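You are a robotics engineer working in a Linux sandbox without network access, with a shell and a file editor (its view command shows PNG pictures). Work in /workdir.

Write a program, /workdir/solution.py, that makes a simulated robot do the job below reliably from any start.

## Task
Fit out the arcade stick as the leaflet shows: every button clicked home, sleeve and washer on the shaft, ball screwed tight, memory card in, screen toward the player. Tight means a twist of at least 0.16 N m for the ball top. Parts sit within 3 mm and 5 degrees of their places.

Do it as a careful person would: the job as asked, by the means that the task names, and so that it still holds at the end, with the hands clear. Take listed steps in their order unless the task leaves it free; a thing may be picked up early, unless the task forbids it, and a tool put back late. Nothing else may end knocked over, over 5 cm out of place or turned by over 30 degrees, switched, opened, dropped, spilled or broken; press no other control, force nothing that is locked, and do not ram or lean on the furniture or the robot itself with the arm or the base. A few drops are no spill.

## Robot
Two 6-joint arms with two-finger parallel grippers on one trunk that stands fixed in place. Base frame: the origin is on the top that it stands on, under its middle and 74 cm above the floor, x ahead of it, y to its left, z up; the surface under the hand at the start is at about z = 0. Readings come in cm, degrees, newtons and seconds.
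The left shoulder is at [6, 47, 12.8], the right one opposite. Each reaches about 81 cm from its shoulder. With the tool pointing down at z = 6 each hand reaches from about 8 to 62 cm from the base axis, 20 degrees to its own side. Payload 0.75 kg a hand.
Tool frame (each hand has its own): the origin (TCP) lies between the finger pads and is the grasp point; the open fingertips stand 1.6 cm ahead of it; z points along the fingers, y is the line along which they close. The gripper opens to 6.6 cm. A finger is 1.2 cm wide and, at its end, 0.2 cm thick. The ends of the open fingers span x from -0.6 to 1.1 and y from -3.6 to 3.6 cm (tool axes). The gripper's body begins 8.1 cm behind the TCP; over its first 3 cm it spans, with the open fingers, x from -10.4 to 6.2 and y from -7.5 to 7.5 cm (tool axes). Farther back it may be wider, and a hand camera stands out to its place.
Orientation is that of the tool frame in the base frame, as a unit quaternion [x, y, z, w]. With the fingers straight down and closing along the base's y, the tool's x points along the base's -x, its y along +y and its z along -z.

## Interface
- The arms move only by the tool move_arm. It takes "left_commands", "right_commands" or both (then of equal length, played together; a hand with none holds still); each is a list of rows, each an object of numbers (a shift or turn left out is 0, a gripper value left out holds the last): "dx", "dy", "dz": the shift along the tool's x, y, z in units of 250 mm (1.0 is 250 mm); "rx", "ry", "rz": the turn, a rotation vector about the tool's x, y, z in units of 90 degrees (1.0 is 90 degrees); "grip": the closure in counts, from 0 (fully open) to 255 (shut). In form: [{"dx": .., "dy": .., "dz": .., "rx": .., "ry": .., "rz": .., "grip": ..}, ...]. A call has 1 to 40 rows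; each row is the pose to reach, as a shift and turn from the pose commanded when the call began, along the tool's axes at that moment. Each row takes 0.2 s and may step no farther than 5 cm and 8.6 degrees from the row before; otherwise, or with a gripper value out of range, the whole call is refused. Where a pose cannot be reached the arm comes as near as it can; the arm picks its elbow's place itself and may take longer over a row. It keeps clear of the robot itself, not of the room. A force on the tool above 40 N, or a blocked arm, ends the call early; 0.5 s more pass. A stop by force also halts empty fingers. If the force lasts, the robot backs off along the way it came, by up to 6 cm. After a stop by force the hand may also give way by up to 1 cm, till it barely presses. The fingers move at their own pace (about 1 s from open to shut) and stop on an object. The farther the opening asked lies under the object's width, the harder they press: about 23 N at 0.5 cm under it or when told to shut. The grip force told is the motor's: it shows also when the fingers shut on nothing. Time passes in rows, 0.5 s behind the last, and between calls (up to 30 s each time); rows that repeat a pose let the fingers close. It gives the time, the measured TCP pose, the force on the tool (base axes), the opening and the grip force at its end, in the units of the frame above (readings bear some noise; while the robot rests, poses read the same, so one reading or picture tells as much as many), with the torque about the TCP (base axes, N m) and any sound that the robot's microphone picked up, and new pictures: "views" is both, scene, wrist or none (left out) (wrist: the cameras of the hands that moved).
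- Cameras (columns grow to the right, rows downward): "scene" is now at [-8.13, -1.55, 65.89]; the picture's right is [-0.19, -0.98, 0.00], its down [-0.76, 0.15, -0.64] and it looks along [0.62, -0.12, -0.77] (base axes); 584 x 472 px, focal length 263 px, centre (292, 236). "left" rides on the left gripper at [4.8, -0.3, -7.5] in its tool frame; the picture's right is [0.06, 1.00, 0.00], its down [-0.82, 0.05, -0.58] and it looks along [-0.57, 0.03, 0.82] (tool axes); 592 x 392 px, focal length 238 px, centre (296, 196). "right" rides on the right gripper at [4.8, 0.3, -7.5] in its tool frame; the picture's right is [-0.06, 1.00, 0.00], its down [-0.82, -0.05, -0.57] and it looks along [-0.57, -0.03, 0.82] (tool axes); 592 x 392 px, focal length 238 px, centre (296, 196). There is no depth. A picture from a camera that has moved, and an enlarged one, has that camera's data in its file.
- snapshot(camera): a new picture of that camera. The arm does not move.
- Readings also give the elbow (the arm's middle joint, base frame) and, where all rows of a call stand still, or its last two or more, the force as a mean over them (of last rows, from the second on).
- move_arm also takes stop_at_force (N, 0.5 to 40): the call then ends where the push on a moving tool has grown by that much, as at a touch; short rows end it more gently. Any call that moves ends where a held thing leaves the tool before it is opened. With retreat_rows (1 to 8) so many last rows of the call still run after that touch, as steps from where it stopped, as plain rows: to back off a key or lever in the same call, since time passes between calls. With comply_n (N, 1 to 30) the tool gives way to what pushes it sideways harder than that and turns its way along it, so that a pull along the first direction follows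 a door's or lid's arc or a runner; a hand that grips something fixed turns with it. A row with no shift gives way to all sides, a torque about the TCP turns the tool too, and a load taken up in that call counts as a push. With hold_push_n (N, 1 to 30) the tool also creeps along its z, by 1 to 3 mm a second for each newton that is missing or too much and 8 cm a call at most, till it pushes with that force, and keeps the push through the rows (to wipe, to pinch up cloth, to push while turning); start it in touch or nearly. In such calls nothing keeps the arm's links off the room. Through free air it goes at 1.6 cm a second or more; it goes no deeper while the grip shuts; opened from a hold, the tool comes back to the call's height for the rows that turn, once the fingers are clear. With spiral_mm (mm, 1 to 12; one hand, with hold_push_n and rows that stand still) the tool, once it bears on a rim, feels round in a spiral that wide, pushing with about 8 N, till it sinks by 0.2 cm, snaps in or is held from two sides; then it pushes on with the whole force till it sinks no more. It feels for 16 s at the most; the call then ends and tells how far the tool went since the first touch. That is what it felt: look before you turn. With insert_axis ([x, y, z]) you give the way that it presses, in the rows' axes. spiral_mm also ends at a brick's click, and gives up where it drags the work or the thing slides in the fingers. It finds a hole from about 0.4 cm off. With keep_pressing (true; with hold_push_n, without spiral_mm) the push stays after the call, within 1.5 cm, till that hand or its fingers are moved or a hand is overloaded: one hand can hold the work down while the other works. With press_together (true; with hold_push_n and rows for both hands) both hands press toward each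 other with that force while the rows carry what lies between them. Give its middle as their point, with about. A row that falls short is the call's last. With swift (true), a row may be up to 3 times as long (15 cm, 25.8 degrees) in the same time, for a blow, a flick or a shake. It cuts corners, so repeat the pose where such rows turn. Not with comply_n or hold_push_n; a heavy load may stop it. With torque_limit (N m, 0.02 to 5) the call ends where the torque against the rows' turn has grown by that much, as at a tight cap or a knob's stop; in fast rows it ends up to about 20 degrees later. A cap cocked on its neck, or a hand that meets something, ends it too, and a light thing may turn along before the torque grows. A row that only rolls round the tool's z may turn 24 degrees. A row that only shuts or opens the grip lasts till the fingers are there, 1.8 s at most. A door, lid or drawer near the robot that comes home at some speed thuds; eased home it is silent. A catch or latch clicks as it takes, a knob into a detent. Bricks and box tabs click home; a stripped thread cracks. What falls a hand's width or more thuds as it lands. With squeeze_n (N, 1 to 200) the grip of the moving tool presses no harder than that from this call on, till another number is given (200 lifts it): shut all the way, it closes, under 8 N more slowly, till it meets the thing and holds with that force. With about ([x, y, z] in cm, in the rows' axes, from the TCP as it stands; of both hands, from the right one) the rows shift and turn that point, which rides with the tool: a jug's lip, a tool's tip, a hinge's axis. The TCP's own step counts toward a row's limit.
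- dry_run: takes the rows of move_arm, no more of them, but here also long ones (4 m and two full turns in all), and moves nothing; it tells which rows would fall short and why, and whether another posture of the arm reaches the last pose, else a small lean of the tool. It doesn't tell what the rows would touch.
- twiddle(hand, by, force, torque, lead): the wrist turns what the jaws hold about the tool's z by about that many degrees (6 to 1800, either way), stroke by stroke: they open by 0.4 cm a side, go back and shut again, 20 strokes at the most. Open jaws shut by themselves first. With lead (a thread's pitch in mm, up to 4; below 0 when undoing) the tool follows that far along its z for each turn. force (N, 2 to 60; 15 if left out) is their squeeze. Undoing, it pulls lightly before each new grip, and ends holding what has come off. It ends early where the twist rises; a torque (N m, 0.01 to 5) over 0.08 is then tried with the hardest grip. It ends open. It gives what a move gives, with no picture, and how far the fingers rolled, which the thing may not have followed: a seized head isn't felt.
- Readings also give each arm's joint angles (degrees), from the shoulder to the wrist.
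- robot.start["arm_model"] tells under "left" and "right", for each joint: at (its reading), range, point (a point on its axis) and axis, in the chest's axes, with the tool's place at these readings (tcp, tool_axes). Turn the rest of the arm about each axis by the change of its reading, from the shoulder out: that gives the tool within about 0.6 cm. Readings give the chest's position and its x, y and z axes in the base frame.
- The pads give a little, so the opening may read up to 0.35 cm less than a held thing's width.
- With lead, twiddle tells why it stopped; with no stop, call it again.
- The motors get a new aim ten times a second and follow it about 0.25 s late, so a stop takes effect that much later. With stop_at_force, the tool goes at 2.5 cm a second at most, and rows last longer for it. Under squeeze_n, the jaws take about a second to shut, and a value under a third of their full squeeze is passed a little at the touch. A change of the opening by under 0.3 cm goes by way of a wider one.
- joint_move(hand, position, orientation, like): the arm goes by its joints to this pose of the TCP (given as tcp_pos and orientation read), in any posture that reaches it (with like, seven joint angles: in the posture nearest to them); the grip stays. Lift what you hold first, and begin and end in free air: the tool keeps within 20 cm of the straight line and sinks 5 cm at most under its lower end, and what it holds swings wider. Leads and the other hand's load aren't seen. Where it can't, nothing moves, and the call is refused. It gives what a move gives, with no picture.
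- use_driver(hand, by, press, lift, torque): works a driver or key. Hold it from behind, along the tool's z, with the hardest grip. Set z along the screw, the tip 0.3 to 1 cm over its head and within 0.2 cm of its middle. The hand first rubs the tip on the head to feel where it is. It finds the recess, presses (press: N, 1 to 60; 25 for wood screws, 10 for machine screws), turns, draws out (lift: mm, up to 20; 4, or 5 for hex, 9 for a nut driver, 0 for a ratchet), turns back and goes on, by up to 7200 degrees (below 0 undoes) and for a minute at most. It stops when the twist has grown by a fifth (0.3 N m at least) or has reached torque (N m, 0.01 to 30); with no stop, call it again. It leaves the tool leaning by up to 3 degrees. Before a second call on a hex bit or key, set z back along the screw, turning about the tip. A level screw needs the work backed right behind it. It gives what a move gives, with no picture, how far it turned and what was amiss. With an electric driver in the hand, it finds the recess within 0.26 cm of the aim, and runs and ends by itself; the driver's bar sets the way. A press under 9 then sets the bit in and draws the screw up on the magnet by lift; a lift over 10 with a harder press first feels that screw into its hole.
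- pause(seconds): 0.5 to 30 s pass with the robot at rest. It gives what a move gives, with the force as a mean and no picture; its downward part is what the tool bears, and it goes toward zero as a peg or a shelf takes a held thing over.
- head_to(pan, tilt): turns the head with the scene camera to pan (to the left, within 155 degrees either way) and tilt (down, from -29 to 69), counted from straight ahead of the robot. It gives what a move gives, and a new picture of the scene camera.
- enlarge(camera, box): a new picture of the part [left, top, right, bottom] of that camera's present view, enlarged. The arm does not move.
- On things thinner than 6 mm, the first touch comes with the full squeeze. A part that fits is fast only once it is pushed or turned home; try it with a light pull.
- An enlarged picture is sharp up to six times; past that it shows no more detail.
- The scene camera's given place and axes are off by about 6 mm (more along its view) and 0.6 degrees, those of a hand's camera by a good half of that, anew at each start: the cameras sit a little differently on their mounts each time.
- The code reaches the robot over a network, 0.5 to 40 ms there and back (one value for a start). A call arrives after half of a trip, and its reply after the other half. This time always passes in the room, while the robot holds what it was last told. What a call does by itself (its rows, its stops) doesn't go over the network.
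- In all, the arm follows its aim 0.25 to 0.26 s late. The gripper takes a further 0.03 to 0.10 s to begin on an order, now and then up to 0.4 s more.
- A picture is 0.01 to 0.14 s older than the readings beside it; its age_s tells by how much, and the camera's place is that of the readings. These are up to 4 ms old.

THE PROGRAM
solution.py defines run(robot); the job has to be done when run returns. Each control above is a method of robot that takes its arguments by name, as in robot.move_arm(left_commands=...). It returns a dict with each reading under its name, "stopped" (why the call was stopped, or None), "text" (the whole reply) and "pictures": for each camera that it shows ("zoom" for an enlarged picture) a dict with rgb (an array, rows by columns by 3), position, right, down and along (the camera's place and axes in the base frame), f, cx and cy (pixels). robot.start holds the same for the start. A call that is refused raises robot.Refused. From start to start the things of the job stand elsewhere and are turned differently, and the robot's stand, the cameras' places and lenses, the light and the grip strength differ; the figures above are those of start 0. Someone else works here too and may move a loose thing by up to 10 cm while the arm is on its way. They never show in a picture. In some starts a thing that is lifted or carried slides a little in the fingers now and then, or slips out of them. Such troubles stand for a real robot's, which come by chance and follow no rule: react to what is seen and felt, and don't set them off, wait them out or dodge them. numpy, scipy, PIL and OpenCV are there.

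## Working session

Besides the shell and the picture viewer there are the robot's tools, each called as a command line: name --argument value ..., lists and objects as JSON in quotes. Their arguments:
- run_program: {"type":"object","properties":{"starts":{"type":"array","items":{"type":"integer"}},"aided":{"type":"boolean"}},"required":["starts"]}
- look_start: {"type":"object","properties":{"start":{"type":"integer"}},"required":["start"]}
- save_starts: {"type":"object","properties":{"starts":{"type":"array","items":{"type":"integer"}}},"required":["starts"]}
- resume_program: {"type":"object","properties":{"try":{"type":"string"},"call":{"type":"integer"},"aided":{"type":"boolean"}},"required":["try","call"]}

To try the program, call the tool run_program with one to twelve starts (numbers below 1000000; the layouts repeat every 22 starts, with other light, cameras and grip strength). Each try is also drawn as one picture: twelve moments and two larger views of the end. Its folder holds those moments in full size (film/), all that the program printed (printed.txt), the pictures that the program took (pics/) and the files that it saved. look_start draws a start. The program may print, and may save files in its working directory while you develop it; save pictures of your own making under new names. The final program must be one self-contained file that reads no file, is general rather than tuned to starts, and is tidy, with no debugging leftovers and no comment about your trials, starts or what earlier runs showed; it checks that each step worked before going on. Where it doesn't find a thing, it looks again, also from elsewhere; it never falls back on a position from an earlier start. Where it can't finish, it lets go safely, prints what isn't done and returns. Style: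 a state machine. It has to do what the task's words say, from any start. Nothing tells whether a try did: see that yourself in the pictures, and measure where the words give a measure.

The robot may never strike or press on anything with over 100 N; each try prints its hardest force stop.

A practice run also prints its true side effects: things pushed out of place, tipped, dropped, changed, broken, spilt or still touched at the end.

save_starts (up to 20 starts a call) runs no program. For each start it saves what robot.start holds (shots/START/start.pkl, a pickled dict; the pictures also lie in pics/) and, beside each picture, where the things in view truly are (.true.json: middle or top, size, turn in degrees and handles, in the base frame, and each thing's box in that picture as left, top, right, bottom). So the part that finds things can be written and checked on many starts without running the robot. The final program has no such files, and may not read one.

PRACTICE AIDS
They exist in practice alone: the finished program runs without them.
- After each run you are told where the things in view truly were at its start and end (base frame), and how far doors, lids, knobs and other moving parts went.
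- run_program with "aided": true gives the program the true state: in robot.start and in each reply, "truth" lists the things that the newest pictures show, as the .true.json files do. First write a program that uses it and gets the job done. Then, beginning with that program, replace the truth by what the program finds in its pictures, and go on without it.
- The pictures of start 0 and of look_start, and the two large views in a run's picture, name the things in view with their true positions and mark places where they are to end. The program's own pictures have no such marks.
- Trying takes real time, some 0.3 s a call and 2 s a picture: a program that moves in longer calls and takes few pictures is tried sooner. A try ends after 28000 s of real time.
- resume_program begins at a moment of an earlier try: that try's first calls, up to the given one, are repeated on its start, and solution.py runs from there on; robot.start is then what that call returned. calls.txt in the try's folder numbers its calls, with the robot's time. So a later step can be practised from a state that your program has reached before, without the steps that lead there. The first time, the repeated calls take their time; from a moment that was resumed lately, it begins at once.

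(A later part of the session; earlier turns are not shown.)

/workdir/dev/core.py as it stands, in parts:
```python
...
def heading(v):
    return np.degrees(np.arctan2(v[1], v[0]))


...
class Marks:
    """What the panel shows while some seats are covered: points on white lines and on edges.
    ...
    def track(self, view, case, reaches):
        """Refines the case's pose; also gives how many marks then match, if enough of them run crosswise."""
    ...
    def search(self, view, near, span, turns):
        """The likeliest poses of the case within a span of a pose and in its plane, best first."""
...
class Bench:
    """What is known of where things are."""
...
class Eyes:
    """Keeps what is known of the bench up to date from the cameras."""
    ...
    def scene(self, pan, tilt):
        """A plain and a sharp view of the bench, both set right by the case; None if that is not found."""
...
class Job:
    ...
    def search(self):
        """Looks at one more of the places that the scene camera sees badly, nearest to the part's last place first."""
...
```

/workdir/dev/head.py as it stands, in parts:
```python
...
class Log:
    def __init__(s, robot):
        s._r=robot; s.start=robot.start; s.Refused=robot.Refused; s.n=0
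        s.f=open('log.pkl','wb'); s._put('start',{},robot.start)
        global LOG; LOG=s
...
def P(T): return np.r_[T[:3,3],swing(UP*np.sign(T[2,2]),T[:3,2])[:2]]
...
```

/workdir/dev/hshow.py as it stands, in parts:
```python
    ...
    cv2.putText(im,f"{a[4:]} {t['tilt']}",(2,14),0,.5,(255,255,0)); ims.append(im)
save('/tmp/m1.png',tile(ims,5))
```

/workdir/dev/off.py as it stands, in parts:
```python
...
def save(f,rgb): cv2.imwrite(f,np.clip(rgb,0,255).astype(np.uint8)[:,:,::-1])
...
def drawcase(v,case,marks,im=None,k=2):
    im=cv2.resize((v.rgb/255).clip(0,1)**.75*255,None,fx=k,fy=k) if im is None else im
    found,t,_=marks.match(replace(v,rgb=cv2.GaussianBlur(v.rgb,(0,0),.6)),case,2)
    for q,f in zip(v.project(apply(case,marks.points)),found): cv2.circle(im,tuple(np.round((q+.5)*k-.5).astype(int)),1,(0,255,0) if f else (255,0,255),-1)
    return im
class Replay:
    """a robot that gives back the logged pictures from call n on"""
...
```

run_program --starts '[66,67,68,69,70,71,72,95,74,75,76,53]' --aided false

```text
start 66: the program crashed; ended at 34 s after 15 calls; force stops 0; side effects: none; picture: runs/037_start66/film.png
truly, at the start (base frame, cm): arcade stick case middle [26.4, -18.9, 4.5], turned 179.0 degrees; shaft sleeve middle [36.0, 13.1, 1.3], turned -81.0 degrees; dust washer middle [25.0, -3.0, 1.9], turned -89.0 degrees; memory card middle [33.3, 17.3, 3.3], turned 4.0 degrees; large red button middle [43.9, -41.3, 1.5], turned -6.0 degrees; large yellow button middle [48.3, -21.7, 1.5], turned 59.0 degrees; large green button middle [36.5, -37.3, 1.5], turned -29.0 degrees; large blue button middle [41.8, -3.7, 1.5], turned 20.0 degrees; large white button middle [47.4, -31.8, 1.5], turned -69.0 degrees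; large purple button middle [16.5, -38.0, 1.5], turned -53.0 degrees; small orange button middle [37.5, 1.7, 1.5], turned 71.0 degrees; small pink button middle [47.1, -8.2, 1.5], turned -80.0 degrees; ball top middle [47.7, -1.9, 1.6], turned 18.0 degrees; new fan middle [28.3, 35.5, 2.8], turned -90.0 degrees; red scrap tray middle [41.3, 34.0, 1.3], turned -90.0 degrees; leaflet middle [64.1, 53.0, 13.3], turned -90.0 degrees
truly, at the end (base frame, cm): arcade stick case middle [26.4, -18.9, 4.5], turned 179.0 degrees; shaft sleeve middle [36.0, 13.1, 1.3], turned -81.0 degrees; dust washer middle [25.0, -3.0, 1.9], turned -89.0 degrees; memory card middle [33.3, 17.3, 3.3], turned 4.0 degrees; large red button middle [43.9, -41.3, 1.5], turned -6.0 degrees; large yellow button middle [48.3, -21.7, 1.5], turned 59.0 degrees; large green button middle [36.5, -37.3, 1.5], turned -29.0 degrees; large blue button middle [41.8, -3.7, 1.5], turned 20.0 degrees; large white button middle [47.4, -31.8, 1.5], turned -69.0 degrees; large purple button middle [16.5, -38.0, 1.5], turned -53.0 degrees; small orange button middle [37.5, 1.7, 1.5], turned 71.0 degrees; small pink button middle [47.1, -8.2, 1.5], turned -80.0 degrees; ball top middle [47.7, -1.9, 1.6], turned 18.0 degrees; new fan middle [28.3, 35.5, 2.8], turned -90.0 degrees; fan holder middle [28.3, 35.5, 0.9], turned -90.0 degrees; memory module middle [25.0, -62.5, 2.4], turned 0.0 degrees
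Traceback (most recent call last):
  File "solution.py", line 1964, in run
    Job(robot).run()
    ~~~~~~~~~~~~~~^^
  File "solution.py", line 1492, in run
    state = getattr(self, state.name.lower())()
  File "solution.py", line 1609, in grasp
    if not self.eyes.locate(arm, self.eyes.hand_view(arm), part, wide=height > 1):
           ~~~~~~~~~~~~~~~~^^^^^^^^^^^^^^^^^^^^^^^^^^^^^^^^^^^^^^^^^^^^^^^^^^^^^^
  File "solution.py", line 1388, in locate
    note("locate", wide, round(rival, 2), round(share, 2), P(pose), tru(arm, part))  #dev
                                                                    ~~~^^^^^^^^^^^
  File "solution.py", line 1993, in tru
    def tru(A,part): return [(t['centre'],t['yaw'],t.get('tilt')) for t in LOG.truth if part.name in t['name']]
                                                                           ^^^^^^^^^
TypeError: 'function' object is not iterable

start 67: the program crashed; ended at 34 s after 15 calls; force stops 0; side effects: none; picture: runs/037_start67/film.png
truly, at the start (base frame, cm): arcade stick case middle [29.2, -13.5, 4.5], turned -89.0 degrees; shaft sleeve middle [22.8, 15.9, 1.3], turned -179.0 degrees; dust washer middle [25.4, 4.8, 1.9], turned -90.0 degrees; memory card middle [43.6, -5.8, 3.3], turned 135.0 degrees; large red button middle [44.8, -15.6, 1.5], turned -73.0 degrees; large yellow button middle [15.3, -30.3, 1.5], turned 115.0 degrees; large green button middle [35.8, -46.3, 1.5], turned 92.0 degrees; large blue button middle [16.2, -2.1, 1.5], turned -87.0 degrees; large white button middle [42.2, -27.9, 1.5], turned -176.0 degrees; large purple button middle [16.3, -16.6, 1.5], turned 75.0 degrees; small orange button middle [39.4, -34.1, 1.5], turned 125.0 degrees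; small pink button middle [2.0, -33.5, 1.5], turned 80.0 degrees; ball top middle [42.8, 0.7, 1.6], turned -175.0 degrees; leaflet middle [59.2, 53.0, 13.3], turned -90.0 degrees; red scrap tray middle [36.3, 34.0, 1.3], turned -90.0 degrees; new fan middle [23.3, 35.5, 2.8], turned -90.0 degrees
truly, at the end (base frame, cm): arcade stick case middle [29.2, -13.5, 4.5], turned -89.0 degrees; shaft sleeve middle [22.8, 15.9, 1.3], turned -179.0 degrees; dust washer middle [25.4, 4.8, 1.9], turned -90.0 degrees; memory card middle [43.6, -5.8, 3.3], turned 135.0 degrees; large red button middle [44.8, -15.6, 1.5], turned -73.0 degrees; large yellow button middle [15.3, -30.3, 1.5], turned 115.0 degrees; large blue button middle [16.2, -2.1, 1.5], turned -87.0 degrees; large white button middle [42.2, -27.9, 1.5], turned -176.0 degrees; large purple button middle [16.3, -16.6, 1.5], turned 75.0 degrees; small pink button middle [2.0, -33.5, 1.5], turned 80.0 degrees; ball top middle [42.8, 0.7, 1.6], turned -175.0 degrees; peg holder middle [25.4, 4.8, 1.2], turned -90.0 degrees; new fan middle [23.3, 35.5, 2.8], turned -90.0 degrees; fan holder middle [23.3, 35.5, 0.9], turned -90.0 degrees; red scrap tray middle [36.3, 34.0, 1.3], turned -90.0 degrees; leaflet middle [59.2, 53.0, 13.3], turned -90.0 degrees
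Traceback (most recent call last):
  File "solution.py", line 1964, in run
    Job(robot).run()
    ~~~~~~~~~~~~~~^^
  File "solution.py", line 1492, in run
    state = getattr(self, state.name.lower())()
  File "solution.py", line 1609, in grasp
    if not self.eyes.locate(arm, self.eyes.hand_view(arm), part, wide=height > 1):
           ~~~~~~~~~~~~~~~~^^^^^^^^^^^^^^^^^^^^^^^^^^^^^^^^^^^^^^^^^^^^^^^^^^^^^^
  File "solution.py", line 1388, in locate
    note("locate", wide, round(rival, 2), round(share, 2), P(pose), tru(arm, part))  #dev
                                                                    ~~~^^^^^^^^^^^
  File "solution.py", line 1993, in tru
    def tru(A,part): return [(t['centre'],t['yaw'],t.get('tilt')) for t in LOG.truth if part.name in t['name']]
                                                                           ^^^^^^^^^
TypeError: 'function' object is not iterable

start 68: the program ran to its end; ended at 59 s after 102 calls; force stops 0; side effects: none; picture: runs/037_start68/film.png
truly, at the start (base frame, cm): arcade stick case middle [35.6, -19.1, 4.5], turned -94.0 degrees; shaft sleeve middle [33.1, 12.3, 1.3], turned -136.0 degrees; dust washer middle [33.2, 0.6, 1.9], turned -84.0 degrees; memory card middle [46.1, 1.9, 3.3], turned -125.0 degrees; large red button middle [20.1, -49.0, 1.5], turned 37.0 degrees; large yellow button middle [55.7, -43.7, 1.5], turned 157.0 degrees; large green button middle [48.8, -22.4, 1.5], turned 3.0 degrees; large blue button middle [12.7, -18.2, 1.5], turned 138.0 degrees; large white button middle [31.8, -55.5, 1.5], turned -152.0 degrees; large purple button middle [38.9, -41.8, 1.5], turned 137.0 degrees; small orange button middle [37.7, -51.1, 1.5], turned 172.0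 degrees; small pink button middle [21.9, -37.4, 1.5], turned 24.0 degrees; ball top middle [20.5, -1.2, 1.6], turned -109.0 degrees; peg holder middle [33.2, 0.6, 1.2], turned -84.0 degrees; new fan middle [28.3, 30.5, 2.8], turned -90.0 degrees; fan holder middle [28.3, 30.5, 0.9], turned -90.0 degrees
truly, at the end (base frame, cm): arcade stick case middle [35.6, -19.1, 4.5], turned -94.0 degrees; shaft sleeve middle [33.1, 12.3, 1.3], turned -136.0 degrees; dust washer middle [33.2, 0.6, 1.9], turned -84.0 degrees; memory card middle [46.1, 1.9, 3.3], turned -125.0 degrees; large red button middle [20.1, -49.0, 1.5], turned 37.0 degrees; large yellow button middle [55.7, -43.7, 1.5], turned 157.0 degrees; large green button middle [48.8, -22.4, 1.5], turned 3.0 degrees; large blue button middle [12.7, -18.2, 1.5], turned 138.0 degrees; large white button middle [31.8, -55.5, 1.5], turned -152.0 degrees; large purple button middle [38.9, -41.8, 1.5], turned 137.0 degrees; small orange button middle [37.7, -51.1, 1.5], turned 172.0 degrees; small pink button middle [21.9, -37.4, 1.5], turned 24.0 degrees; ball top middle [20.5, -1.2, 1.6], turned -109.0 degrees; new fan middle [28.3, 30.5, 2.8], turned -90.0 degrees; fan holder middle [28.3, 30.5, 0.9], turned -90.0 degrees; red scrap tray middle [41.3, 29.0, 1.3], turned -90.0 degrees
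purple button: no progress in SURVEY
Not done: purple button, white button, blue button, green button, yellow button, red button, pink button, orange button, memory card, sleeve, washer, ball top

start 69: the program crashed; ended at 32 s after 15 calls; force stops 0; side effects: none; picture: runs/037_start69/film.png
truly, at the start (base frame, cm): arcade stick case middle [27.4, -16.9, 4.5], turned -93.0 degrees; shaft sleeve middle [31.9, 3.3, 1.3], turned -131.0 degrees; dust washer middle [15.2, 7.1, 1.9], turned -93.0 degrees; memory card middle [43.2, 16.2, 3.3], turned -34.0 degrees; large red button middle [50.7, -38.3, 1.5], turned 165.0 degrees; large yellow button middle [42.5, -22.8, 1.5], turned 5.0 degrees; large green button middle [20.3, -42.3, 1.5], turned 80.0 degrees; large blue button middle [26.5, -35.3, 1.5], turned 112.0 degrees; large white button middle [43.2, -47.9, 1.5], turned 18.0 degrees; large purple button middle [34.4, -40.8, 1.5], turned 163.0 degrees; small orange button middle [11.2, -17.5, 1.5], turned 4.0 degrees; small pink button middle [40.9, -33.1, 1.5], turned -64.0 degrees; ball top middle [42.2, 4.4, 1.6], turned 15.0 degrees; leaflet middle [59.1, 53.0, 13.3], turned -90.0 degrees; red scrap tray middle [36.3, 34.0, 1.3], turned -90.0 degrees; new fan middle [23.3, 35.5, 2.8], turned -90.0 degrees
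truly, at the end (base frame, cm): arcade stick case middle [22.3, -13.1, 4.5], turned -93.0 degrees; shaft sleeve middle [31.9, 3.3, 1.3], turned -131.0 degrees; dust washer middle [15.2, 7.1, 1.9], turned -93.0 degrees; memory card middle [43.2, 16.2, 3.3], turned -34.0 degrees; large red button middle [50.7, -38.3, 1.5], turned 165.0 degrees; large yellow button middle [42.5, -22.8, 1.5], turned 5.0 degrees; large green button middle [20.3, -42.3, 1.5], turned 80.0 degrees; large blue button middle [26.5, -35.3, 1.5], turned 112.0 degrees; large white button middle [43.2, -47.9, 1.5], turned 18.0 degrees; large purple button middle [34.4, -40.8, 1.5], turned 163.0 degrees; small orange button middle [11.2, -17.5, 1.5], turned 4.0 degrees; small pink button middle [40.9, -33.1, 1.5], turned -64.0 degrees; ball top middle [42.2, 4.4, 1.6], turned 15.0 degrees; processor fan middle [35.0, -63.5, 0.8], turned -90.0 degrees; new fan middle [23.3, 35.5, 2.8], turned -90.0 degrees; memory module middle [20.0, -62.5, 2.4], turned 0.0 degrees
Traceback (most recent call last):
  File "solution.py", line 1964, in run
    Job(robot).run()
    ~~~~~~~~~~~~~~^^
  File "solution.py", line 1492, in run
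    state = getattr(self, state.name.lower())()
  File "solution.py", line 1609, in grasp
    if not self.eyes.locate(arm, self.eyes.hand_view(arm), part, wide=height > 1):
           ~~~~~~~~~~~~~~~~^^^^^^^^^^^^^^^^^^^^^^^^^^^^^^^^^^^^^^^^^^^^^^^^^^^^^^
  File "solution.py", line 1388, in locate
    note("locate", wide, round(rival, 2), round(share, 2), P(pose), tru(arm, part))  #dev
                                                                    ~~~^^^^^^^^^^^
  File "solution.py", line 1993, in tru
    def tru(A,part): return [(t['centre'],t['yaw'],t.get('tilt')) for t in LOG.truth if part.name in t['name']]
                                                                           ^^^^^^^^^
TypeError: 'function' object is not iterable

start 70: the program crashed; ended at 35 s after 15 calls; force stops 0; side effects: none; picture: runs/037_start70/film.png
truly, at the start (base frame, cm): arcade stick case middle [31.2, -12.3, 4.5], turned -87.0 degrees; shaft sleeve middle [49.4, -2.7, 1.3], turned 60.0 degrees; dust washer middle [30.4, 11.0, 1.9], turned -84.0 degrees; memory card middle [48.9, -16.0, 3.3], turned 4.0 degrees; large red button middle [25.3, -30.2, 1.5], turned 169.0 degrees; large yellow button middle [13.5, -32.1, 1.5], turned -110.0 degrees; large green button middle [37.4, -48.4, 1.5], turned -56.0 degrees; large blue button middle [15.2, -14.3, 1.5], turned -97.0 degrees; large white button middle [48.4, -44.9, 1.5], turned 138.0 degrees; large purple button middle [45.0, -23.0, 1.5], turned 116.0 degrees; small orange button middle [32.3, -42.2, 1.5], turned 53.0 degrees; small pink button middle [42.8, -31.8, 1.5], turned 72.0 degrees; ball top middle [51.5, 12.8, 1.6], turned -164.0 degrees; peg holder middle [30.4, 11.0, 1.2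], turned -84.0 degrees; processor fan middle [40.0, -63.5, 0.8], turned -90.0 degrees; memory module middle [25.0, -62.6, 2.4], turned 0.0 degrees
truly, at the end (base frame, cm): arcade stick case middle [31.2, -12.3, 4.5], turned -87.0 degrees; shaft sleeve middle [49.4, -2.7, 1.3], turned 60.0 degrees; dust washer middle [30.4, 11.0, 1.9], turned -84.0 degrees; memory card middle [48.9, -16.0, 3.3], turned 4.0 degrees; large red button middle [25.3, -30.2, 1.5], turned 169.0 degrees; large yellow button middle [13.5, -32.1, 1.5], turned -110.0 degrees; large green button middle [37.4, -48.4, 1.5], turned -56.0 degrees; large blue button middle [15.2, -14.3, 1.5], turned -97.0 degrees; large white button middle [48.4, -44.9, 1.5], turned 138.0 degrees; large purple button middle [45.0, -23.0, 1.5], turned 116.0 degrees; small orange button middle [32.3, -42.2, 1.5], turned 53.0 degrees; small pink button middle [42.8, -31.8, 1.5], turned 72.0 degrees; ball top middle [51.5, 12.8, 1.6], turned -164.0 degrees; leaflet middle [64.8, -12.9, 13.3], turned -91.0 degrees; new fan middle [28.3, 35.5, 2.8], turned -90.0 degrees; fan holder middle [28.3, 35.5, 0.9], turned -90.0 degrees
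Traceback (most recent call last):
  File "solution.py", line 1964, in run
    Job(robot).run()
    ~~~~~~~~~~~~~~^^
  File "solution.py", line 1492, in run
    state = getattr(self, state.name.lower())()
  File "solution.py", line 1609, in grasp
    if not self.eyes.locate(arm, self.eyes.hand_view(arm), part, wide=height > 1):
           ~~~~~~~~~~~~~~~~^^^^^^^^^^^^^^^^^^^^^^^^^^^^^^^^^^^^^^^^^^^^^^^^^^^^^^
  File "solution.py", line 1388, in locate
    note("locate", wide, round(rival, 2), round(share, 2), P(pose), tru(arm, part))  #dev
                                                                    ~~~^^^^^^^^^^^
  File "solution.py", line 1993, in tru
    def tru(A,part): return [(t['centre'],t['yaw'],t.get('tilt')) for t in LOG.truth if part.name in t['name']]
                                                                           ^^^^^^^^^
TypeError: 'function' object is not iterable

start 71: the program crashed; ended at 32 s after 15 calls; force stops 0; side effects: none; picture: runs/037_start71/film.png
truly, at the start (base frame, cm): arcade stick case middle [27.8, -13.4, 4.5], turned -89.0 degrees; shaft sleeve middle [8.6, -18.0, 1.3], turned -26.0 degrees; dust washer middle [23.4, 10.6, 1.9], turned -94.0 degrees; memory card middle [38.1, 9.7, 3.3], turned -110.0 degrees; large red button middle [13.1, -30.5, 1.5], turned 118.0 degrees; large yellow button middle [29.9, -32.2, 1.5], turned -99.0 degrees; large green button middle [25.8, -46.8, 1.5], turned -51.0 degrees; large blue button middle [53.7, -43.9, 1.5], turned -171.0 degrees; large white button middle [40.0, -36.1, 1.5], turned 150.0 degrees; large purple button middle [13.5, -10.9, 1.5], turned 54.0 degrees; small orange button middle [25.0, -38.8, 1.5], turned 1.0 degrees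; small pink button middle [40.8, -17.1, 1.5], turned -130.0 degrees; ball top middle [11.2, 2.7, 1.6], turned -14.0 degrees; leaflet middle [59.1, 53.0, 13.3], turned -90.0 degrees; red scrap tray middle [36.3, 34.0, 1.3], turned -90.0 degrees; new fan middle [23.3, 35.5, 2.8], turned -90.0 degrees
truly, at the end (base frame, cm): arcade stick case middle [27.8, -13.4, 4.5], turned -89.0 degrees; shaft sleeve middle [8.6, -18.0, 1.3], turned -26.0 degrees; dust washer middle [23.4, 10.6, 1.9], turned -94.0 degrees; memory card middle [38.1, 9.7, 3.3], turned -110.0 degrees; large red button middle [13.1, -30.5, 1.5], turned 118.0 degrees; large green button middle [25.8, -46.8, 1.5], turned -51.0 degrees; large blue button middle [53.7, -43.9, 1.5], turned -171.0 degrees; large white button middle [40.0, -36.1, 1.5], turned 150.0 degrees; large purple button middle [13.5, -10.9, 1.5], turned 54.0 degrees; small orange button middle [25.0, -38.8, 1.5], turned 1.0 degrees; small pink button middle [40.8, -17.1, 1.5], turned -130.0 degrees; ball top middle [11.2, 2.7, 1.6], turned -14.0 degrees; peg holder middle [23.4, 10.6, 1.2], turned -94.0 degrees; new fan middle [23.3, 35.5, 2.8], turned -90.0 degrees; fan holder middle [23.3, 35.5, 0.9], turned -90.0 degrees; red scrap tray middle [36.3, 34.0, 1.3], turned -90.0 degrees
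Traceback (most recent call last):
  File "solution.py", line 1964, in run
    Job(robot).run()
    ~~~~~~~~~~~~~~^^
  File "solution.py", line 1492, in run
    state = getattr(self, state.name.lower())()
  File "solution.py", line 1609, in grasp
    if not self.eyes.locate(arm, self.eyes.hand_view(arm), part, wide=height > 1):
           ~~~~~~~~~~~~~~~~^^^^^^^^^^^^^^^^^^^^^^^^^^^^^^^^^^^^^^^^^^^^^^^^^^^^^^
  File "solution.py", line 1388, in locate
    note("locate", wide, round(rival, 2), round(share, 2), P(pose), tru(arm, part))  #dev
                                                                    ~~~^^^^^^^^^^^
  File "solution.py", line 1993, in tru
    def tru(A,part): return [(t['centre'],t['yaw'],t.get('tilt')) for t in LOG.truth if part.name in t['name']]
                                                                           ^^^^^^^^^
TypeError: 'function' object is not iterable

start 72: the program crashed; ended at 32 s after 15 calls; force stops 0; side effects: none; picture: runs/037_start72/film.png
truly, at the start (base frame, cm): arcade stick case middle [31.9, -17.3, 4.5], turned -89.0 degrees; shaft sleeve middle [19.3, -18.5, 1.3], turned -38.0 degrees; dust washer middle [39.8, 1.6, 1.9], turned -86.0 degrees; memory card middle [44.9, -24.5, 3.3], turned 83.0 degrees; large red button middle [40.6, -39.2, 1.5], turned 123.0 degrees; large yellow button middle [46.3, -36.2, 1.5], turned -175.0 degrees; large green button middle [13.7, -25.6, 1.5], turned -136.0 degrees; large blue button middle [18.5, -48.3, 1.5], turned -72.0 degrees; large white button middle [42.9, -50.6, 1.5], turned 9.0 degrees; large purple button middle [52.1, -42.4, 1.5], turned 37.0 degrees; small orange button middle [22.9, -35.3, 1.5], turned -94.0 degrees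; small pink button middle [34.3, -44.2, 1.5], turned -144.0 degrees; ball top middle [27.4, 10.1, 1.6], turned -127.0 degrees; leaflet middle [64.2, 48.0, 13.3], turned -90.0 degrees; new fan middle [28.3, 30.5, 2.8], turned -90.0 degrees; red scrap tray middle [41.3, 29.0, 1.3], turned -90.0 degrees
truly, at the end (base frame, cm): arcade stick case middle [31.9, -17.3, 4.5], turned -89.0 degrees; dust washer middle [39.8, 1.6, 1.9], turned -86.0 degrees; memory card middle [44.9, -24.5, 3.3], turned 83.0 degrees; large red button middle [40.6, -39.2, 1.5], turned 123.0 degrees; large yellow button middle [46.3, -36.2, 1.5], turned -175.0 degrees; large green button middle [13.7, -25.6, 1.5], turned -136.0 degrees; large blue button middle [18.5, -48.3, 1.5], turned -72.0 degrees; large white button middle [42.9, -50.6, 1.5], turned 9.0 degrees; large purple button middle [52.1, -42.4, 1.5], turned 37.0 degrees; small orange button middle [22.9, -35.3, 1.5], turned -94.0 degrees; small pink button middle [34.3, -44.2, 1.5], turned -144.0 degrees; ball top middle [27.4, 10.1, 1.6], turned -127.0 degrees; new fan middle [28.3, 30.5, 2.8], turned -90.0 degrees; leaflet middle [62.4, -16.6, 13.3], turned -90.0 degrees; fan holder middle [28.3, 30.5, 0.9], turned -90.0 degrees; processor fan middle [40.0, -68.5, 0.8], turned -90.0 degrees
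Traceback (most recent call last):
  File "solution.py", line 1964, in run
    Job(robot).run()
    ~~~~~~~~~~~~~~^^
  File "solution.py", line 1492, in run
    state = getattr(self, state.name.lower())()
  File "solution.py", line 1609, in grasp
    if not self.eyes.locate(arm, self.eyes.hand_view(arm), part, wide=height > 1):
           ~~~~~~~~~~~~~~~~^^^^^^^^^^^^^^^^^^^^^^^^^^^^^^^^^^^^^^^^^^^^^^^^^^^^^^
  File "solution.py", line 1388, in locate
    note("locate", wide, round(rival, 2), round(share, 2), P(pose), tru(arm, part))  #dev
                                                                    ~~~^^^^^^^^^^^
  File "solution.py", line 1993, in tru
    def tru(A,part): return [(t['centre'],t['yaw'],t.get('tilt')) for t in LOG.truth if part.name in t['name']]
                                                                           ^^^^^^^^^
TypeError: 'function' object is not iterable

start 95: the program crashed; ended at 35 s after 15 calls; force stops 0; side effects: none; picture: runs/037_start95/film.png
truly, at the start (base frame, cm): arcade stick case middle [27.9, -13.1, 4.5], turned -91.0 degrees; shaft sleeve middle [37.6, 7.8, 1.3], turned 62.0 degrees; dust washer middle [22.1, 10.2, 1.9], turned -95.0 degrees; memory card middle [5.6, -8.4, 3.3], turned -109.0 degrees; large red button middle [18.3, -37.8, 1.5], turned 8.0 degrees; large yellow button middle [30.6, -31.8, 1.5], turned 65.0 degrees; large green button middle [44.0, -32.6, 1.5], turned -86.0 degrees; large blue button middle [42.3, -26.1, 1.5], turned -7.0 degrees; large white button middle [44.2, -18.2, 1.5], turned 87.0 degrees; large purple button middle [38.4, -34.6, 1.5], turned -1.0 degrees; small orange button middle [44.3, -13.1, 1.5], turned 111.0 degrees; small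 pink button middle [27.7, -43.5, 1.5], turned 45.0 degrees; ball top middle [36.9, 13.8, 1.6], turned 13.0 degrees; peg holder middle [22.1, 10.2, 1.2], turned -95.0 degrees; leaflet middle [58.7, -11.0, 13.3], turned -92.0 degrees; memory module middle [20.0, -62.5, 2.4], turned 0.0 degrees
truly, at the end (base frame, cm): arcade stick case middle [27.9, -13.1, 4.5], turned -91.0 degrees; shaft sleeve middle [37.6, 7.8, 1.3], turned 62.0 degrees; dust washer middle [22.1, 10.2, 1.9], turned -95.0 degrees; memory card middle [5.6, -8.4, 3.3], turned -109.0 degrees; large red button middle [18.3, -37.8, 1.5], turned 8.0 degrees; large yellow button middle [30.6, -31.8, 1.5], turned 65.0 degrees; large green button middle [44.0, -32.6, 1.5], turned -86.0 degrees; large blue button middle [42.3, -26.1, 1.5], turned -7.0 degrees; large white button middle [44.2, -18.2, 1.5], turned 87.0 degrees; large purple button middle [38.4, -34.6, 1.5], turned -1.0 degrees; small orange button middle [44.3, -13.1, 1.5], turned 111.0 degrees; small pink button middle [27.7, -43.5, 1.5], turned 45.0 degrees; ball top middle [36.9, 13.8, 1.6], turned 13.0 degrees; new fan middle [23.3, 35.5, 2.8], turned -90.0 degrees; fan holder middle [23.3, 35.5, 0.9], turned -90.0 degrees; red scrap tray middle [36.3, 34.0, 1.3], turned -90.0 degrees
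Traceback (most recent call last):
  File "solution.py", line 1964, in run
    Job(robot).run()
    ~~~~~~~~~~~~~~^^
  File "solution.py", line 1492, in run
    state = getattr(self, state.name.lower())()
  File "solution.py", line 1609, in grasp
    if not self.eyes.locate(arm, self.eyes.hand_view(arm), part, wide=height > 1):
           ~~~~~~~~~~~~~~~~^^^^^^^^^^^^^^^^^^^^^^^^^^^^^^^^^^^^^^^^^^^^^^^^^^^^^^
  File "solution.py", line 1388, in locate
    note("locate", wide, round(rival, 2), round(share, 2), P(pose), tru(arm, part))  #dev
                                                                    ~~~^^^^^^^^^^^
  File "solution.py", line 1993, in tru
    def tru(A,part): return [(t['centre'],t['yaw'],t.get('tilt')) for t in LOG.truth if part.name in t['name']]
                                                                           ^^^^^^^^^
TypeError: 'function' object is not iterable

start 74: the program crashed; ended at 33 s after 15 calls; force stops 0; side effects: none; picture: runs/037_start74/film.png
truly, at the start (base frame, cm): arcade stick case middle [32.6, -14.6, 4.5], turned -83.0 degrees; shaft sleeve middle [47.3, 0.7, 1.3], turned 3.0 degrees; dust washer middle [34.1, 9.0, 1.9], turned -98.0 degrees; memory card middle [41.0, 21.3, 3.3], turned -116.0 degrees; large red button middle [31.9, -49.2, 1.5], turned 55.0 degrees; large yellow button middle [35.8, -36.4, 1.5], turned 127.0 degrees; large green button middle [47.9, -16.7, 1.5], turned 122.0 degrees; large blue button middle [15.6, -29.5, 1.5], turned -109.0 degrees; large white button middle [47.2, -48.1, 1.5], turned 105.0 degrees; large purple button middle [17.4, -17.3, 1.5], turned -133.0 degrees; small orange button middle [28.5, -41.8, 1.5], turned 179.0 degrees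; small pink button middle [47.8, -33.0, 1.5], turned 152.0 degrees; ball top middle [49.4, -9.2, 1.6], turned -90.0 degrees; peg holder middle [34.1, 9.0, 1.2], turned -98.0 degrees; new fan middle [28.3, 35.5, 2.8], turned -90.0 degrees; red scrap tray middle [41.3, 34.0, 1.3], turned -90.0 degrees
truly, at the end (base frame, cm): arcade stick case middle [30.3, -19.9, 4.5], turned -82.0 degrees; shaft sleeve middle [47.3, 0.7, 1.3], turned 3.0 degrees; dust washer middle [34.1, 9.0, 1.9], turned -98.0 degrees; memory card middle [41.0, 21.3, 3.3], turned -116.0 degrees; large red button middle [31.9, -49.2, 1.5], turned 55.0 degrees; large green button middle [47.9, -16.7, 1.5], turned 122.0 degrees; large blue button middle [15.6, -29.5, 1.5], turned -109.0 degrees; large white button middle [47.2, -48.1, 1.5], turned 105.0 degrees; large purple button middle [17.4, -17.3, 1.5], turned -133.0 degrees; small orange button middle [28.5, -41.8, 1.5], turned 179.0 degrees; small pink button middle [47.8, -33.0, 1.5], turned 152.0 degrees; ball top middle [49.4, -9.2, 1.6], turned -90.0 degrees; new fan middle [28.3, 35.5, 2.8], turned -90.0 degrees; fan holder middle [28.3, 35.5, 0.9], turned -90.0 degrees; red scrap tray middle [41.3, 34.0, 1.3], turned -90.0 degrees; peg holder middle [34.1, 9.0, 1.2], turned -98.0 degrees
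Traceback (most recent call last):
  File "solution.py", line 1964, in run
    Job(robot).run()
    ~~~~~~~~~~~~~~^^
  File "solution.py", line 1492, in run
    state = getattr(self, state.name.lower())()
  File "solution.py", line 1609, in grasp
    if not self.eyes.locate(arm, self.eyes.hand_view(arm), part, wide=height > 1):
           ~~~~~~~~~~~~~~~~^^^^^^^^^^^^^^^^^^^^^^^^^^^^^^^^^^^^^^^^^^^^^^^^^^^^^^
  File "solution.py", line 1388, in locate
    note("locate", wide, round(rival, 2), round(share, 2), P(pose), tru(arm, part))  #dev
                                                                    ~~~^^^^^^^^^^^
  File "solution.py", line 1993, in tru
    def tru(A,part): return [(t['centre'],t['yaw'],t.get('tilt')) for t in LOG.truth if part.name in t['name']]
                                                                           ^^^^^^^^^
TypeError: 'function' object is not iterable

start 75: the program crashed; ended at 33 s after 15 calls; force stops 0; side effects: none; picture: runs/037_start75/film.png
truly, at the start (base frame, cm): arcade stick case middle [29.1, -15.8, 4.5], turned -93.0 degrees; shaft sleeve middle [9.1, 7.5, 0.7], turned 73.0 degrees; dust washer middle [18.9, 5.4, 1.9], turned -85.0 degrees; memory card middle [17.2, 14.2, 3.3], turned 179.0 degrees; large red button middle [13.7, -10.7, 1.5], turned 45.0 degrees; large yellow button middle [41.4, -34.8, 1.5], turned -36.0 degrees; large green button middle [13.8, -35.9, 1.5], turned -69.0 degrees; large blue button middle [45.2, -24.4, 1.5], turned -9.0 degrees; large white button middle [10.5, -23.8, 1.5], turned -60.0 degrees; large purple button middle [43.6, -14.4, 1.5], turned -148.0 degrees; small orange button middle [27.6, -46.8, 1.5], turned 7.0 degrees; small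 pink button middle [39.1, 4.7, 1.5], turned 2.0 degrees; ball top middle [25.3, 0.1, 1.7], turned -17.0 degrees; leaflet middle [59.1, 53.0, 13.3], turned -90.0 degrees; red scrap tray middle [36.3, 34.0, 1.3], turned -90.0 degrees; new fan middle [23.3, 35.5, 2.8], turned -90.0 degrees
truly, at the end (base frame, cm): arcade stick case middle [29.1, -15.8, 4.5], turned -93.0 degrees; shaft sleeve middle [9.1, 7.5, 0.7], turned 73.0 degrees; dust washer middle [18.9, 5.4, 1.9], turned -85.0 degrees; memory card middle [17.2, 14.2, 3.3], turned 179.0 degrees; large red button middle [13.7, -10.7, 1.5], turned 45.0 degrees; large yellow button middle [41.4, -34.8, 1.5], turned -36.0 degrees; large green button middle [13.8, -35.9, 1.5], turned -69.0 degrees; large blue button middle [45.2, -24.4, 1.5], turned -9.0 degrees; large white button middle [10.5, -23.8, 1.5], turned -60.0 degrees; large purple button middle [43.6, -14.4, 1.5], turned -148.0 degrees; small orange button middle [27.6, -46.8, 1.5], turned 7.0 degrees; small pink button middle [39.1, 4.7, 1.5], turned 2.0 degrees; ball top middle [25.3, 0.1, 1.7], turned -17.0 degrees; leaflet middle [59.8, -15.9, 13.3], turned -89.0 degrees; new fan middle [23.3, 35.5, 2.8], turned -90.0 degrees; fan holder middle [23.3, 35.5, 0.9], turned -90.0 degrees
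Traceback (most recent call last):
  File "solution.py", line 1964, in run
    Job(robot).run()
    ~~~~~~~~~~~~~~^^
  File "solution.py", line 1492, in run
    state = getattr(self, state.name.lower())()
  File "solution.py", line 1609, in grasp
    if not self.eyes.locate(arm, self.eyes.hand_view(arm), part, wide=height > 1):
           ~~~~~~~~~~~~~~~~^^^^^^^^^^^^^^^^^^^^^^^^^^^^^^^^^^^^^^^^^^^^^^^^^^^^^^
  File "solution.py", line 1388, in locate
    note("locate", wide, round(rival, 2), round(share, 2), P(pose), tru(arm, part))  #dev
                                                                    ~~~^^^^^^^^^^^
  File "solution.py", line 1993, in tru
    def tru(A,part): return [(t['centre'],t['yaw'],t.get('tilt')) for t in LOG.truth if part.name in t['name']]
                                                                           ^^^^^^^^^
TypeError: 'function' object is not iterable

start 76: the program crashed; ended at 35 s after 15 calls; force stops 0; side effects: none; picture: runs/037_start76/film.png
truly, at the start (base frame, cm): arcade stick case middle [23.6, -13.4, 4.5], turned -102.0 degrees; dust washer middle [25.1, 10.5, 1.9], turned -105.0 degrees; memory card middle [42.5, 4.2, 3.3], turned -82.0 degrees; large red button middle [27.0, -37.9, 1.5], turned 146.0 degrees; large yellow button middle [42.7, -33.8, 1.5], turned 24.0 degrees; large green button middle [17.0, -34.7, 1.5], turned 65.0 degrees; large blue button middle [41.6, -41.1, 1.5], turned 78.0 degrees; large white button middle [51.4, -33.2, 1.5], turned 156.0 degrees; large purple button middle [24.5, -46.4, 1.5], turned -12.0 degrees; small orange button middle [35.8, -34.8, 1.5], turned -118.0 degrees; small pink button middle [40.8, -24.6, 1.5], turned 166.0 degrees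; ball top middle [42.3, -6.8, 1.6], turned -48.0 degrees; leaflet middle [59.2, 53.0, 13.3], turned -90.0 degrees; red scrap tray middle [36.3, 34.0, 1.3], turned -90.0 degrees; new fan middle [23.3, 35.5, 2.8], turned -90.0 degrees; fan holder middle [23.3, 35.5, 0.9], turned -90.0 degrees
truly, at the end (base frame, cm): arcade stick case middle [23.6, -13.4, 4.5], turned -102.0 degrees; dust washer middle [25.1, 10.5, 1.9], turned -105.0 degrees; memory card middle [42.5, 4.2, 3.3], turned -82.0 degrees; large red button middle [27.0, -37.9, 1.5], turned 146.0 degrees; large yellow button middle [42.7, -33.8, 1.5], turned 24.0 degrees; large green button middle [17.0, -34.7, 1.5], turned 65.0 degrees; large blue button middle [41.6, -41.1, 1.5], turned 78.0 degrees; large white button middle [51.4, -33.2, 1.5], turned 156.0 degrees; large purple button middle [24.5, -46.4, 1.5], turned -12.0 degrees; small orange button middle [35.8, -34.8, 1.5], turned -118.0 degrees; small pink button middle [40.8, -24.6, 1.5], turned 166.0 degrees; ball top middle [42.3, -6.8, 1.6], turned -48.0 degrees; memory module middle [20.0, -62.6, 2.4], turned 0.0 degrees; processor fan middle [35.0, -63.5, 0.8], turned -90.0 degrees; memory module middle [20.0, -66.1, 2.4], turned 0.0 degrees; card holder middle [20.0, -66.0, 0.9], turned -90.0 degrees
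Traceback (most recent call last):
  File "solution.py", line 1964, in run
    Job(robot).run()
    ~~~~~~~~~~~~~~^^
  File "solution.py", line 1492, in run
    state = getattr(self, state.name.lower())()
  File "solution.py", line 1609, in grasp
    if not self.eyes.locate(arm, self.eyes.hand_view(arm), part, wide=height > 1):
           ~~~~~~~~~~~~~~~~^^^^^^^^^^^^^^^^^^^^^^^^^^^^^^^^^^^^^^^^^^^^^^^^^^^^^^
  File "solution.py", line 1388, in locate
    note("locate", wide, round(rival, 2), round(share, 2), P(pose), tru(arm, part))  #dev
                                                                    ~~~^^^^^^^^^^^
  File "solution.py", line 1993, in tru
    def tru(A,part): return [(t['centre'],t['yaw'],t.get('tilt')) for t in LOG.truth if part.name in t['name']]
                                                                           ^^^^^^^^^
TypeError: 'function' object is not iterable

start 53: the program crashed; ended at 34 s after 15 calls; force stops 0; side effects: none; picture: runs/037_start53/film.png
truly, at the start (base frame, cm): arcade stick case middle [29.1, -15.8, 4.5], turned -93.0 degrees; shaft sleeve middle [9.1, 7.5, 0.7], turned 73.0 degrees; dust washer middle [18.9, 5.4, 1.9], turned -85.0 degrees; memory card middle [17.2, 14.2, 3.3], turned 179.0 degrees; large red button middle [13.7, -10.7, 1.5], turned 45.0 degrees; large yellow button middle [41.4, -34.8, 1.5], turned -36.0 degrees; large green button middle [13.8, -35.9, 1.5], turned -69.0 degrees; large blue button middle [45.2, -24.5, 1.5], turned -9.0 degrees; large white button middle [10.5, -23.8, 1.5], turned -60.0 degrees; large purple button middle [43.6, -14.4, 1.5], turned -148.0 degrees; small orange button middle [27.6, -46.8, 1.5], turned 7.0 degrees; small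 pink button middle [39.1, 4.7, 1.5], turned 2.0 degrees; ball top middle [25.3, 0.1, 1.7], turned -17.0 degrees; peg holder middle [18.9, 5.4, 1.2], turned -85.0 degrees; leaflet middle [59.8, -16.0, 13.3], turned -89.0 degrees; processor fan middle [35.0, -63.5, 0.8], turned -90.0 degrees
truly, at the end (base frame, cm): arcade stick case middle [29.1, -15.8, 4.5], turned -93.0 degrees; shaft sleeve middle [9.1, 7.5, 0.7], turned 73.0 degrees; dust washer middle [18.9, 5.4, 1.9], turned -85.0 degrees; memory card middle [17.2, 14.2, 3.3], turned 179.0 degrees; large red button middle [13.7, -10.7, 1.5], turned 45.0 degrees; large yellow button middle [41.4, -34.8, 1.5], turned -36.0 degrees; large green button middle [13.8, -35.9, 1.5], turned -69.0 degrees; large blue button middle [45.2, -24.5, 1.5], turned -9.0 degrees; large white button middle [10.5, -23.8, 1.5], turned -60.0 degrees; large purple button middle [43.6, -14.4, 1.5], turned -148.0 degrees; small orange button middle [27.6, -46.8, 1.5], turned 7.0 degrees; small pink button middle [39.1, 4.7, 1.5], turned 2.0 degrees; ball top middle [25.3, 0.1, 1.7], turned -17.0 degrees; leaflet middle [59.8, -16.0, 13.3], turned -89.0 degrees; new fan middle [23.3, 35.5, 2.8], turned -90.0 degrees; fan holder middle [23.3, 35.5, 0.9], turned -90.0 degrees
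Traceback (most recent call last):
  File "solution.py", line 1964, in run
    Job(robot).run()
    ~~~~~~~~~~~~~~^^
  File "solution.py", line 1492, in run
    state = getattr(self, state.name.lower())()
  File "solution.py", line 1609, in grasp
    if not self.eyes.locate(arm, self.eyes.hand_view(arm), part, wide=height > 1):
           ~~~~~~~~~~~~~~~~^^^^^^^^^^^^^^^^^^^^^^^^^^^^^^^^^^^^^^^^^^^^^^^^^^^^^^
  File "solution.py", line 1388, in locate
    note("locate", wide, round(rival, 2), round(share, 2), P(pose), tru(arm, part))  #dev
                                                                    ~~~^^^^^^^^^^^
  File "solution.py", line 1993, in tru
    def tru(A,part): return [(t['centre'],t['yaw'],t.get('tilt')) for t in LOG.truth if part.name in t['name']]
                                                                           ^^^^^^^^^
TypeError: 'function' object is not iterable
```

```bash
cd /workdir && sed -i "s/s._r=robot; s.start/s.truth=[]; s._r=robot; s.start/" dev/head.py && head -20 runs/037_start68/notes.txt | cut -c1-200; ls runs/037_start68/my | head -14; cat dev/mk_sv.py; cat dev/off.py; ls shots | tr '\n' ' '
```

```text
0 == PREPARE purple button right 0.0
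2 == SURVEY purple button right 3.6
7 survey False {}
7 == SURVEY purple button right 3.6
12 survey False {}
12 == SURVEY purple button right 3.6
17 survey False {}
17 == SURVEY purple button right 3.6
22 survey False {}
22 == SURVEY purple button right 3.6
27 survey False {}
27 == SURVEY purple button right 3.6
32 survey False {}
32 == SURVEY purple button right 3.6
37 survey False {}
37 == SURVEY purple button right 3.6
42 survey False {}
42 == SURVEY purple button right 3.6
47 survey False {}
47 == SURVEY purple button right 3.6
0000_left.json
0000_left.png
0000_right.json
0000_right.png
0000_scene.json
0000_scene.png
0003_scene.json
0003_scene.png
0004_zoom.json
0004_zoom.png
0005_zoom.json
0005_zoom.png
0006_zoom.json
0006_zoom.png
"""caches the sharp view of each distinct survey"""
from off import *
import re
from multiprocessing import Pool
cv2.setNumThreads(1); core.note=lambda *a:None
def job(run):
    S=states(run); L=load('runs/'+run); N=open(f'runs/{run}/notes.txt').read(); done=set()
    for n in map(int,re.findall(r'(\d+) survey True',N)):
        s,b,arms=world(run,n,S); part=PARTS[s['part']]; t=truth_at(L,n,part.name)
        if t is None or t['n']<n-4 and n>10: continue
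        key=(part,tuple(np.round(t['centre'])),t['tilt']//10)
        if key in done: continue
        done.add(key)
        views=Eyes(Replay(run,n-4),b).scene(0,0); v=views[1]
        T={p.name:truth_at(L,n,p.name) for p in (STEPS if n<10 else [part])}
        T={k:t for k,t in T.items() if t is not None and t['n']>=n-4}
        pickle.dump(dict(rgb=v.rgb.astype(np.float16),pose=v.pose,focal=v.focal,centre=v.centre,case=b.case,leaflet=find_leaflet(views[0]),fitted=s['fitted'],T=T,first=n<10,e0=b.case[:3,3]-truth_at(L,n,'case')['centre']),open(f'/tmp/sv/{run}_{n}.pkl','wb'))
with Pool() as P_: P_.map(job,[os.path.basename(r) for a in sys.argv[1:] for r in sorted(glob.glob(f'runs/{a}*'))],1)
"""offline helpers"""
import sys, json, pickle, glob, os, time
sys.path.insert(0,'/workdir/dev')
from core import *
import core
np.set_printoptions(suppress=True,precision=2,linewidth=220)
def pic(f):
    p=json.load(open(f[:-4]+'.json')); p['rgb']=cv2.imread(f)[:,:,::-1].copy(); return p
def load(run):
    out=[]
    with open(run+'/log.pkl','rb') as f:
        while True:
            try: out.append(pickle.load(f))
            except EOFError: return out
def save(f,rgb): cv2.imwrite(f,np.clip(rgb,0,255).astype(np.uint8)[:,:,::-1])
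def tile(ims,cols):
    h=max(i.shape[0] for i in ims);w=max(i.shape[1] for i in ims); M=np.zeros((-(-len(ims)//cols)*h,cols*w,3),np.float32)
    for k,i in enumerate(ims): M[k//cols*h:k//cols*h+i.shape[0],k%cols*w:k%cols*w+i.shape[1]]=i
    return M
def truths(run):
    T={}
    for n,_,_,r in load(run):
        for t in r.get('truth',[]):
            k=t['name'].replace('large ','').replace('small ','').replace(' button','').replace('shaft ','').replace('dust ','').replace('memory card','card').replace(' top','').replace('arcade stick ','')
            if k=='leaflet' and abs(t['centre'][1])>35: continue
            T.setdefault(k,t)
    return T
core.note=print
def draw(v,part,pose,im=None,col=(255,255,0)):
    im=v.rgb.copy() if im is None else im
    for q in v.project(outline(v,part,pose)[0]): cv2.circle(im,tuple(np.round(q).astype(int)),1,col,-1)
    return im
PARTS={p.name:p for p in STEPS}
def heldview(run,n):
    mount,hold,op,name=pickle.load(open(f'{run}/my/{n:04d}.pkl','rb')); v=View.of(pic(f'{run}/my/{n:04d}_zoom.png')); v.pose=mount
    return v,PARTS[name],hold,op
def heldim(run,n):
    v,part,hold,op=heldview(run,n); im=draw(v,part,hold)
    for q in v.project(finger_edges(op)[0][::3]): cv2.circle(im,tuple(np.round(q).astype(int)),1,(0,255,255),-1)
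    return im
def moves(run):
    last={}
    for n,name,kw,r in load(run):
        for t in r.get('truth',[]):
            k=t['name']
            if k=='leaflet' or 'centre' not in t: continue
            x=np.r_[t['centre'],t.get('tilt',0)/30]
            if k in last and np.abs(x-last[k][1]).max()>0.15: print(' ',k,last[k][0],'->',n,last[k][1][:3],x[:3],t.get('tilt'))
            last[k]=(n,x)
def states(run):
    S=[]
    with open(f'runs/{run}/states.pkl','rb') as f:
        try:
            while True: S.append(pickle.load(f))
        except EOFError: return S
core.P=lambda T: np.r_[T[:3,3],swing(UP*np.sign(T[2,2]),T[:3,2])[:2]]; P=core.P; core.tru=lambda *a:''
def world(run,n,S=None):
    """bench and arms as known when the state containing call n began"""
    s=[x for x in (S or states(run)) if x['n']<n][-1]; b=Bench(); arms={}
    b.case,b.leaflet,b.holder=s['case'],s['leaflet'],s['holder']; b.loose={PARTS[k]:T for k,T in s['loose'].items()}; b.fitted=[PARTS[k] for k in s['fitted']]; b.cover(*[PARTS[s['part']]]*(s['state'] in('PRESS','CHECK')))
    for side,d in s['arms'].items(): a=arms[side]=Arm.__new__(Arm); a.side=side; a.__dict__.update(d)
    return s,b,arms
def handview(run,n,S=None):
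    s,b,arms=world(run,n,S); f=glob.glob(f'runs/{run}/my/{n:04d}_*.png')[0]; A=arms.get(f.split('_')[-1][:-4],arms[s['side']]); v=A.view_of(pic(f))
    if A.balance is not None: v.rgb*=A.balance
    return v,b,A,s
def drawcase(v,case,marks,im=None,k=2):
    im=cv2.resize((v.rgb/255).clip(0,1)**.75*255,None,fx=k,fy=k) if im is None else im
    found,t,_=marks.match(replace(v,rgb=cv2.GaussianBlur(v.rgb,(0,0),.6)),case,2)
    for q,f in zip(v.project(apply(case,marks.points)),found): cv2.circle(im,tuple(np.round((q+.5)*k-.5).astype(int)),1,(0,255,0) if f else (255,0,255),-1)
    return im
class Replay:
    """a robot that gives back the logged pictures from call n on"""
    def __init__(s,run,n): s.run,s.n=run,n-1
    def __getattr__(s,name):
        def call(**kw):
            s.n+=1; return {'pictures':{f.split('_')[-1][:-4]:pic(f) for f in glob.glob(f'runs/{s.run}/my/{s.n:04d}_*.png')}}
        return call
def truth_at(L,n,name):
    for m,_,_,r in L[:n+1][::-1]:
        for t in r.get('truth',[]):
            if name in t['name']: return t|{'n':m}
0 1 10 2 3 4 5 6 7 8 9 
```

```bash
cd /workdir && cat > /tmp/t.py <<'EOF'
from off import *
run='037_start68'
b=Bench(); E=Eyes(Replay(run,3),b)
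orig=Marks.find_case
def fc(self,view,near,span,turns,slant):
    global V; V=view
    view = replace(view, rgb=cv2.GaussianBlur(view.rgb, (0, 0), 0.6))
    for g in self.search(view, near, span, turns)[:3]:
        c,n=self.track(view,g,(12,8,5,3,2,2)); print(P(g),heading(g[:,0]),P(c),heading(c[:,0]),n)
        global C; C=c
    return orig(self,V,near,span,turns,slant)
Marks.find_case=fc
for k in range(3):
    E.scene(0,0)
    if k==0: save('/tmp/m1.png',drawcase(V,C,b.marks,k=1))
EOF
rm -f /tmp/m?.png; ./py /tmp/t.py
```

```text
[ 34.2 -20.2   5.3   0.    0. ] -96.0 [ 35.99 -21.05   2.76  -0.1    0.34] -94.87685659421376 647
[ 34.2 -20.2   5.3   0.    0. ] -93.00000000000003 [ 35.99 -21.05   2.76  -0.1    0.34] -94.8768240338443 647
[ 25.  -12.    5.3   0.    0. ] 174.0 [ 26.72 -12.65   2.49  -0.27  -1.66] 175.20147059537018 125
[ 34.6 -20.2   5.3   0.    0. ] -96.0 [ 36.31 -20.86   2.95  -0.09   0.34] -94.89261031842156 647
[ 34.6 -20.    5.3   0.    0. ] -93.00000000000003 [ 36.31 -20.86   2.95  -0.09   0.34] -94.89256749837718 647
[ 25.4 -11.8   5.3   0.    0. ] 174.0 [ 27.16 -12.46   2.49  -0.48  -1.77] 175.04197014887674 128
[ 33.6 -20.2   5.3   0.    0. ] -93.00000000000003 [ 35.6  -21.09   2.64  -0.08   0.41] -94.86292445227245 643
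[ 33.6 -20.2   5.3   0.    0. ] -96.0 [ 35.6  -21.09   2.64  -0.08   0.41] -94.8628456048224 643
[ 24.4 -12.    5.3   0.    0. ] 174.0 [ 26.38 -12.72   2.33  -0.15  -1.39] 175.38905412147685 135
```

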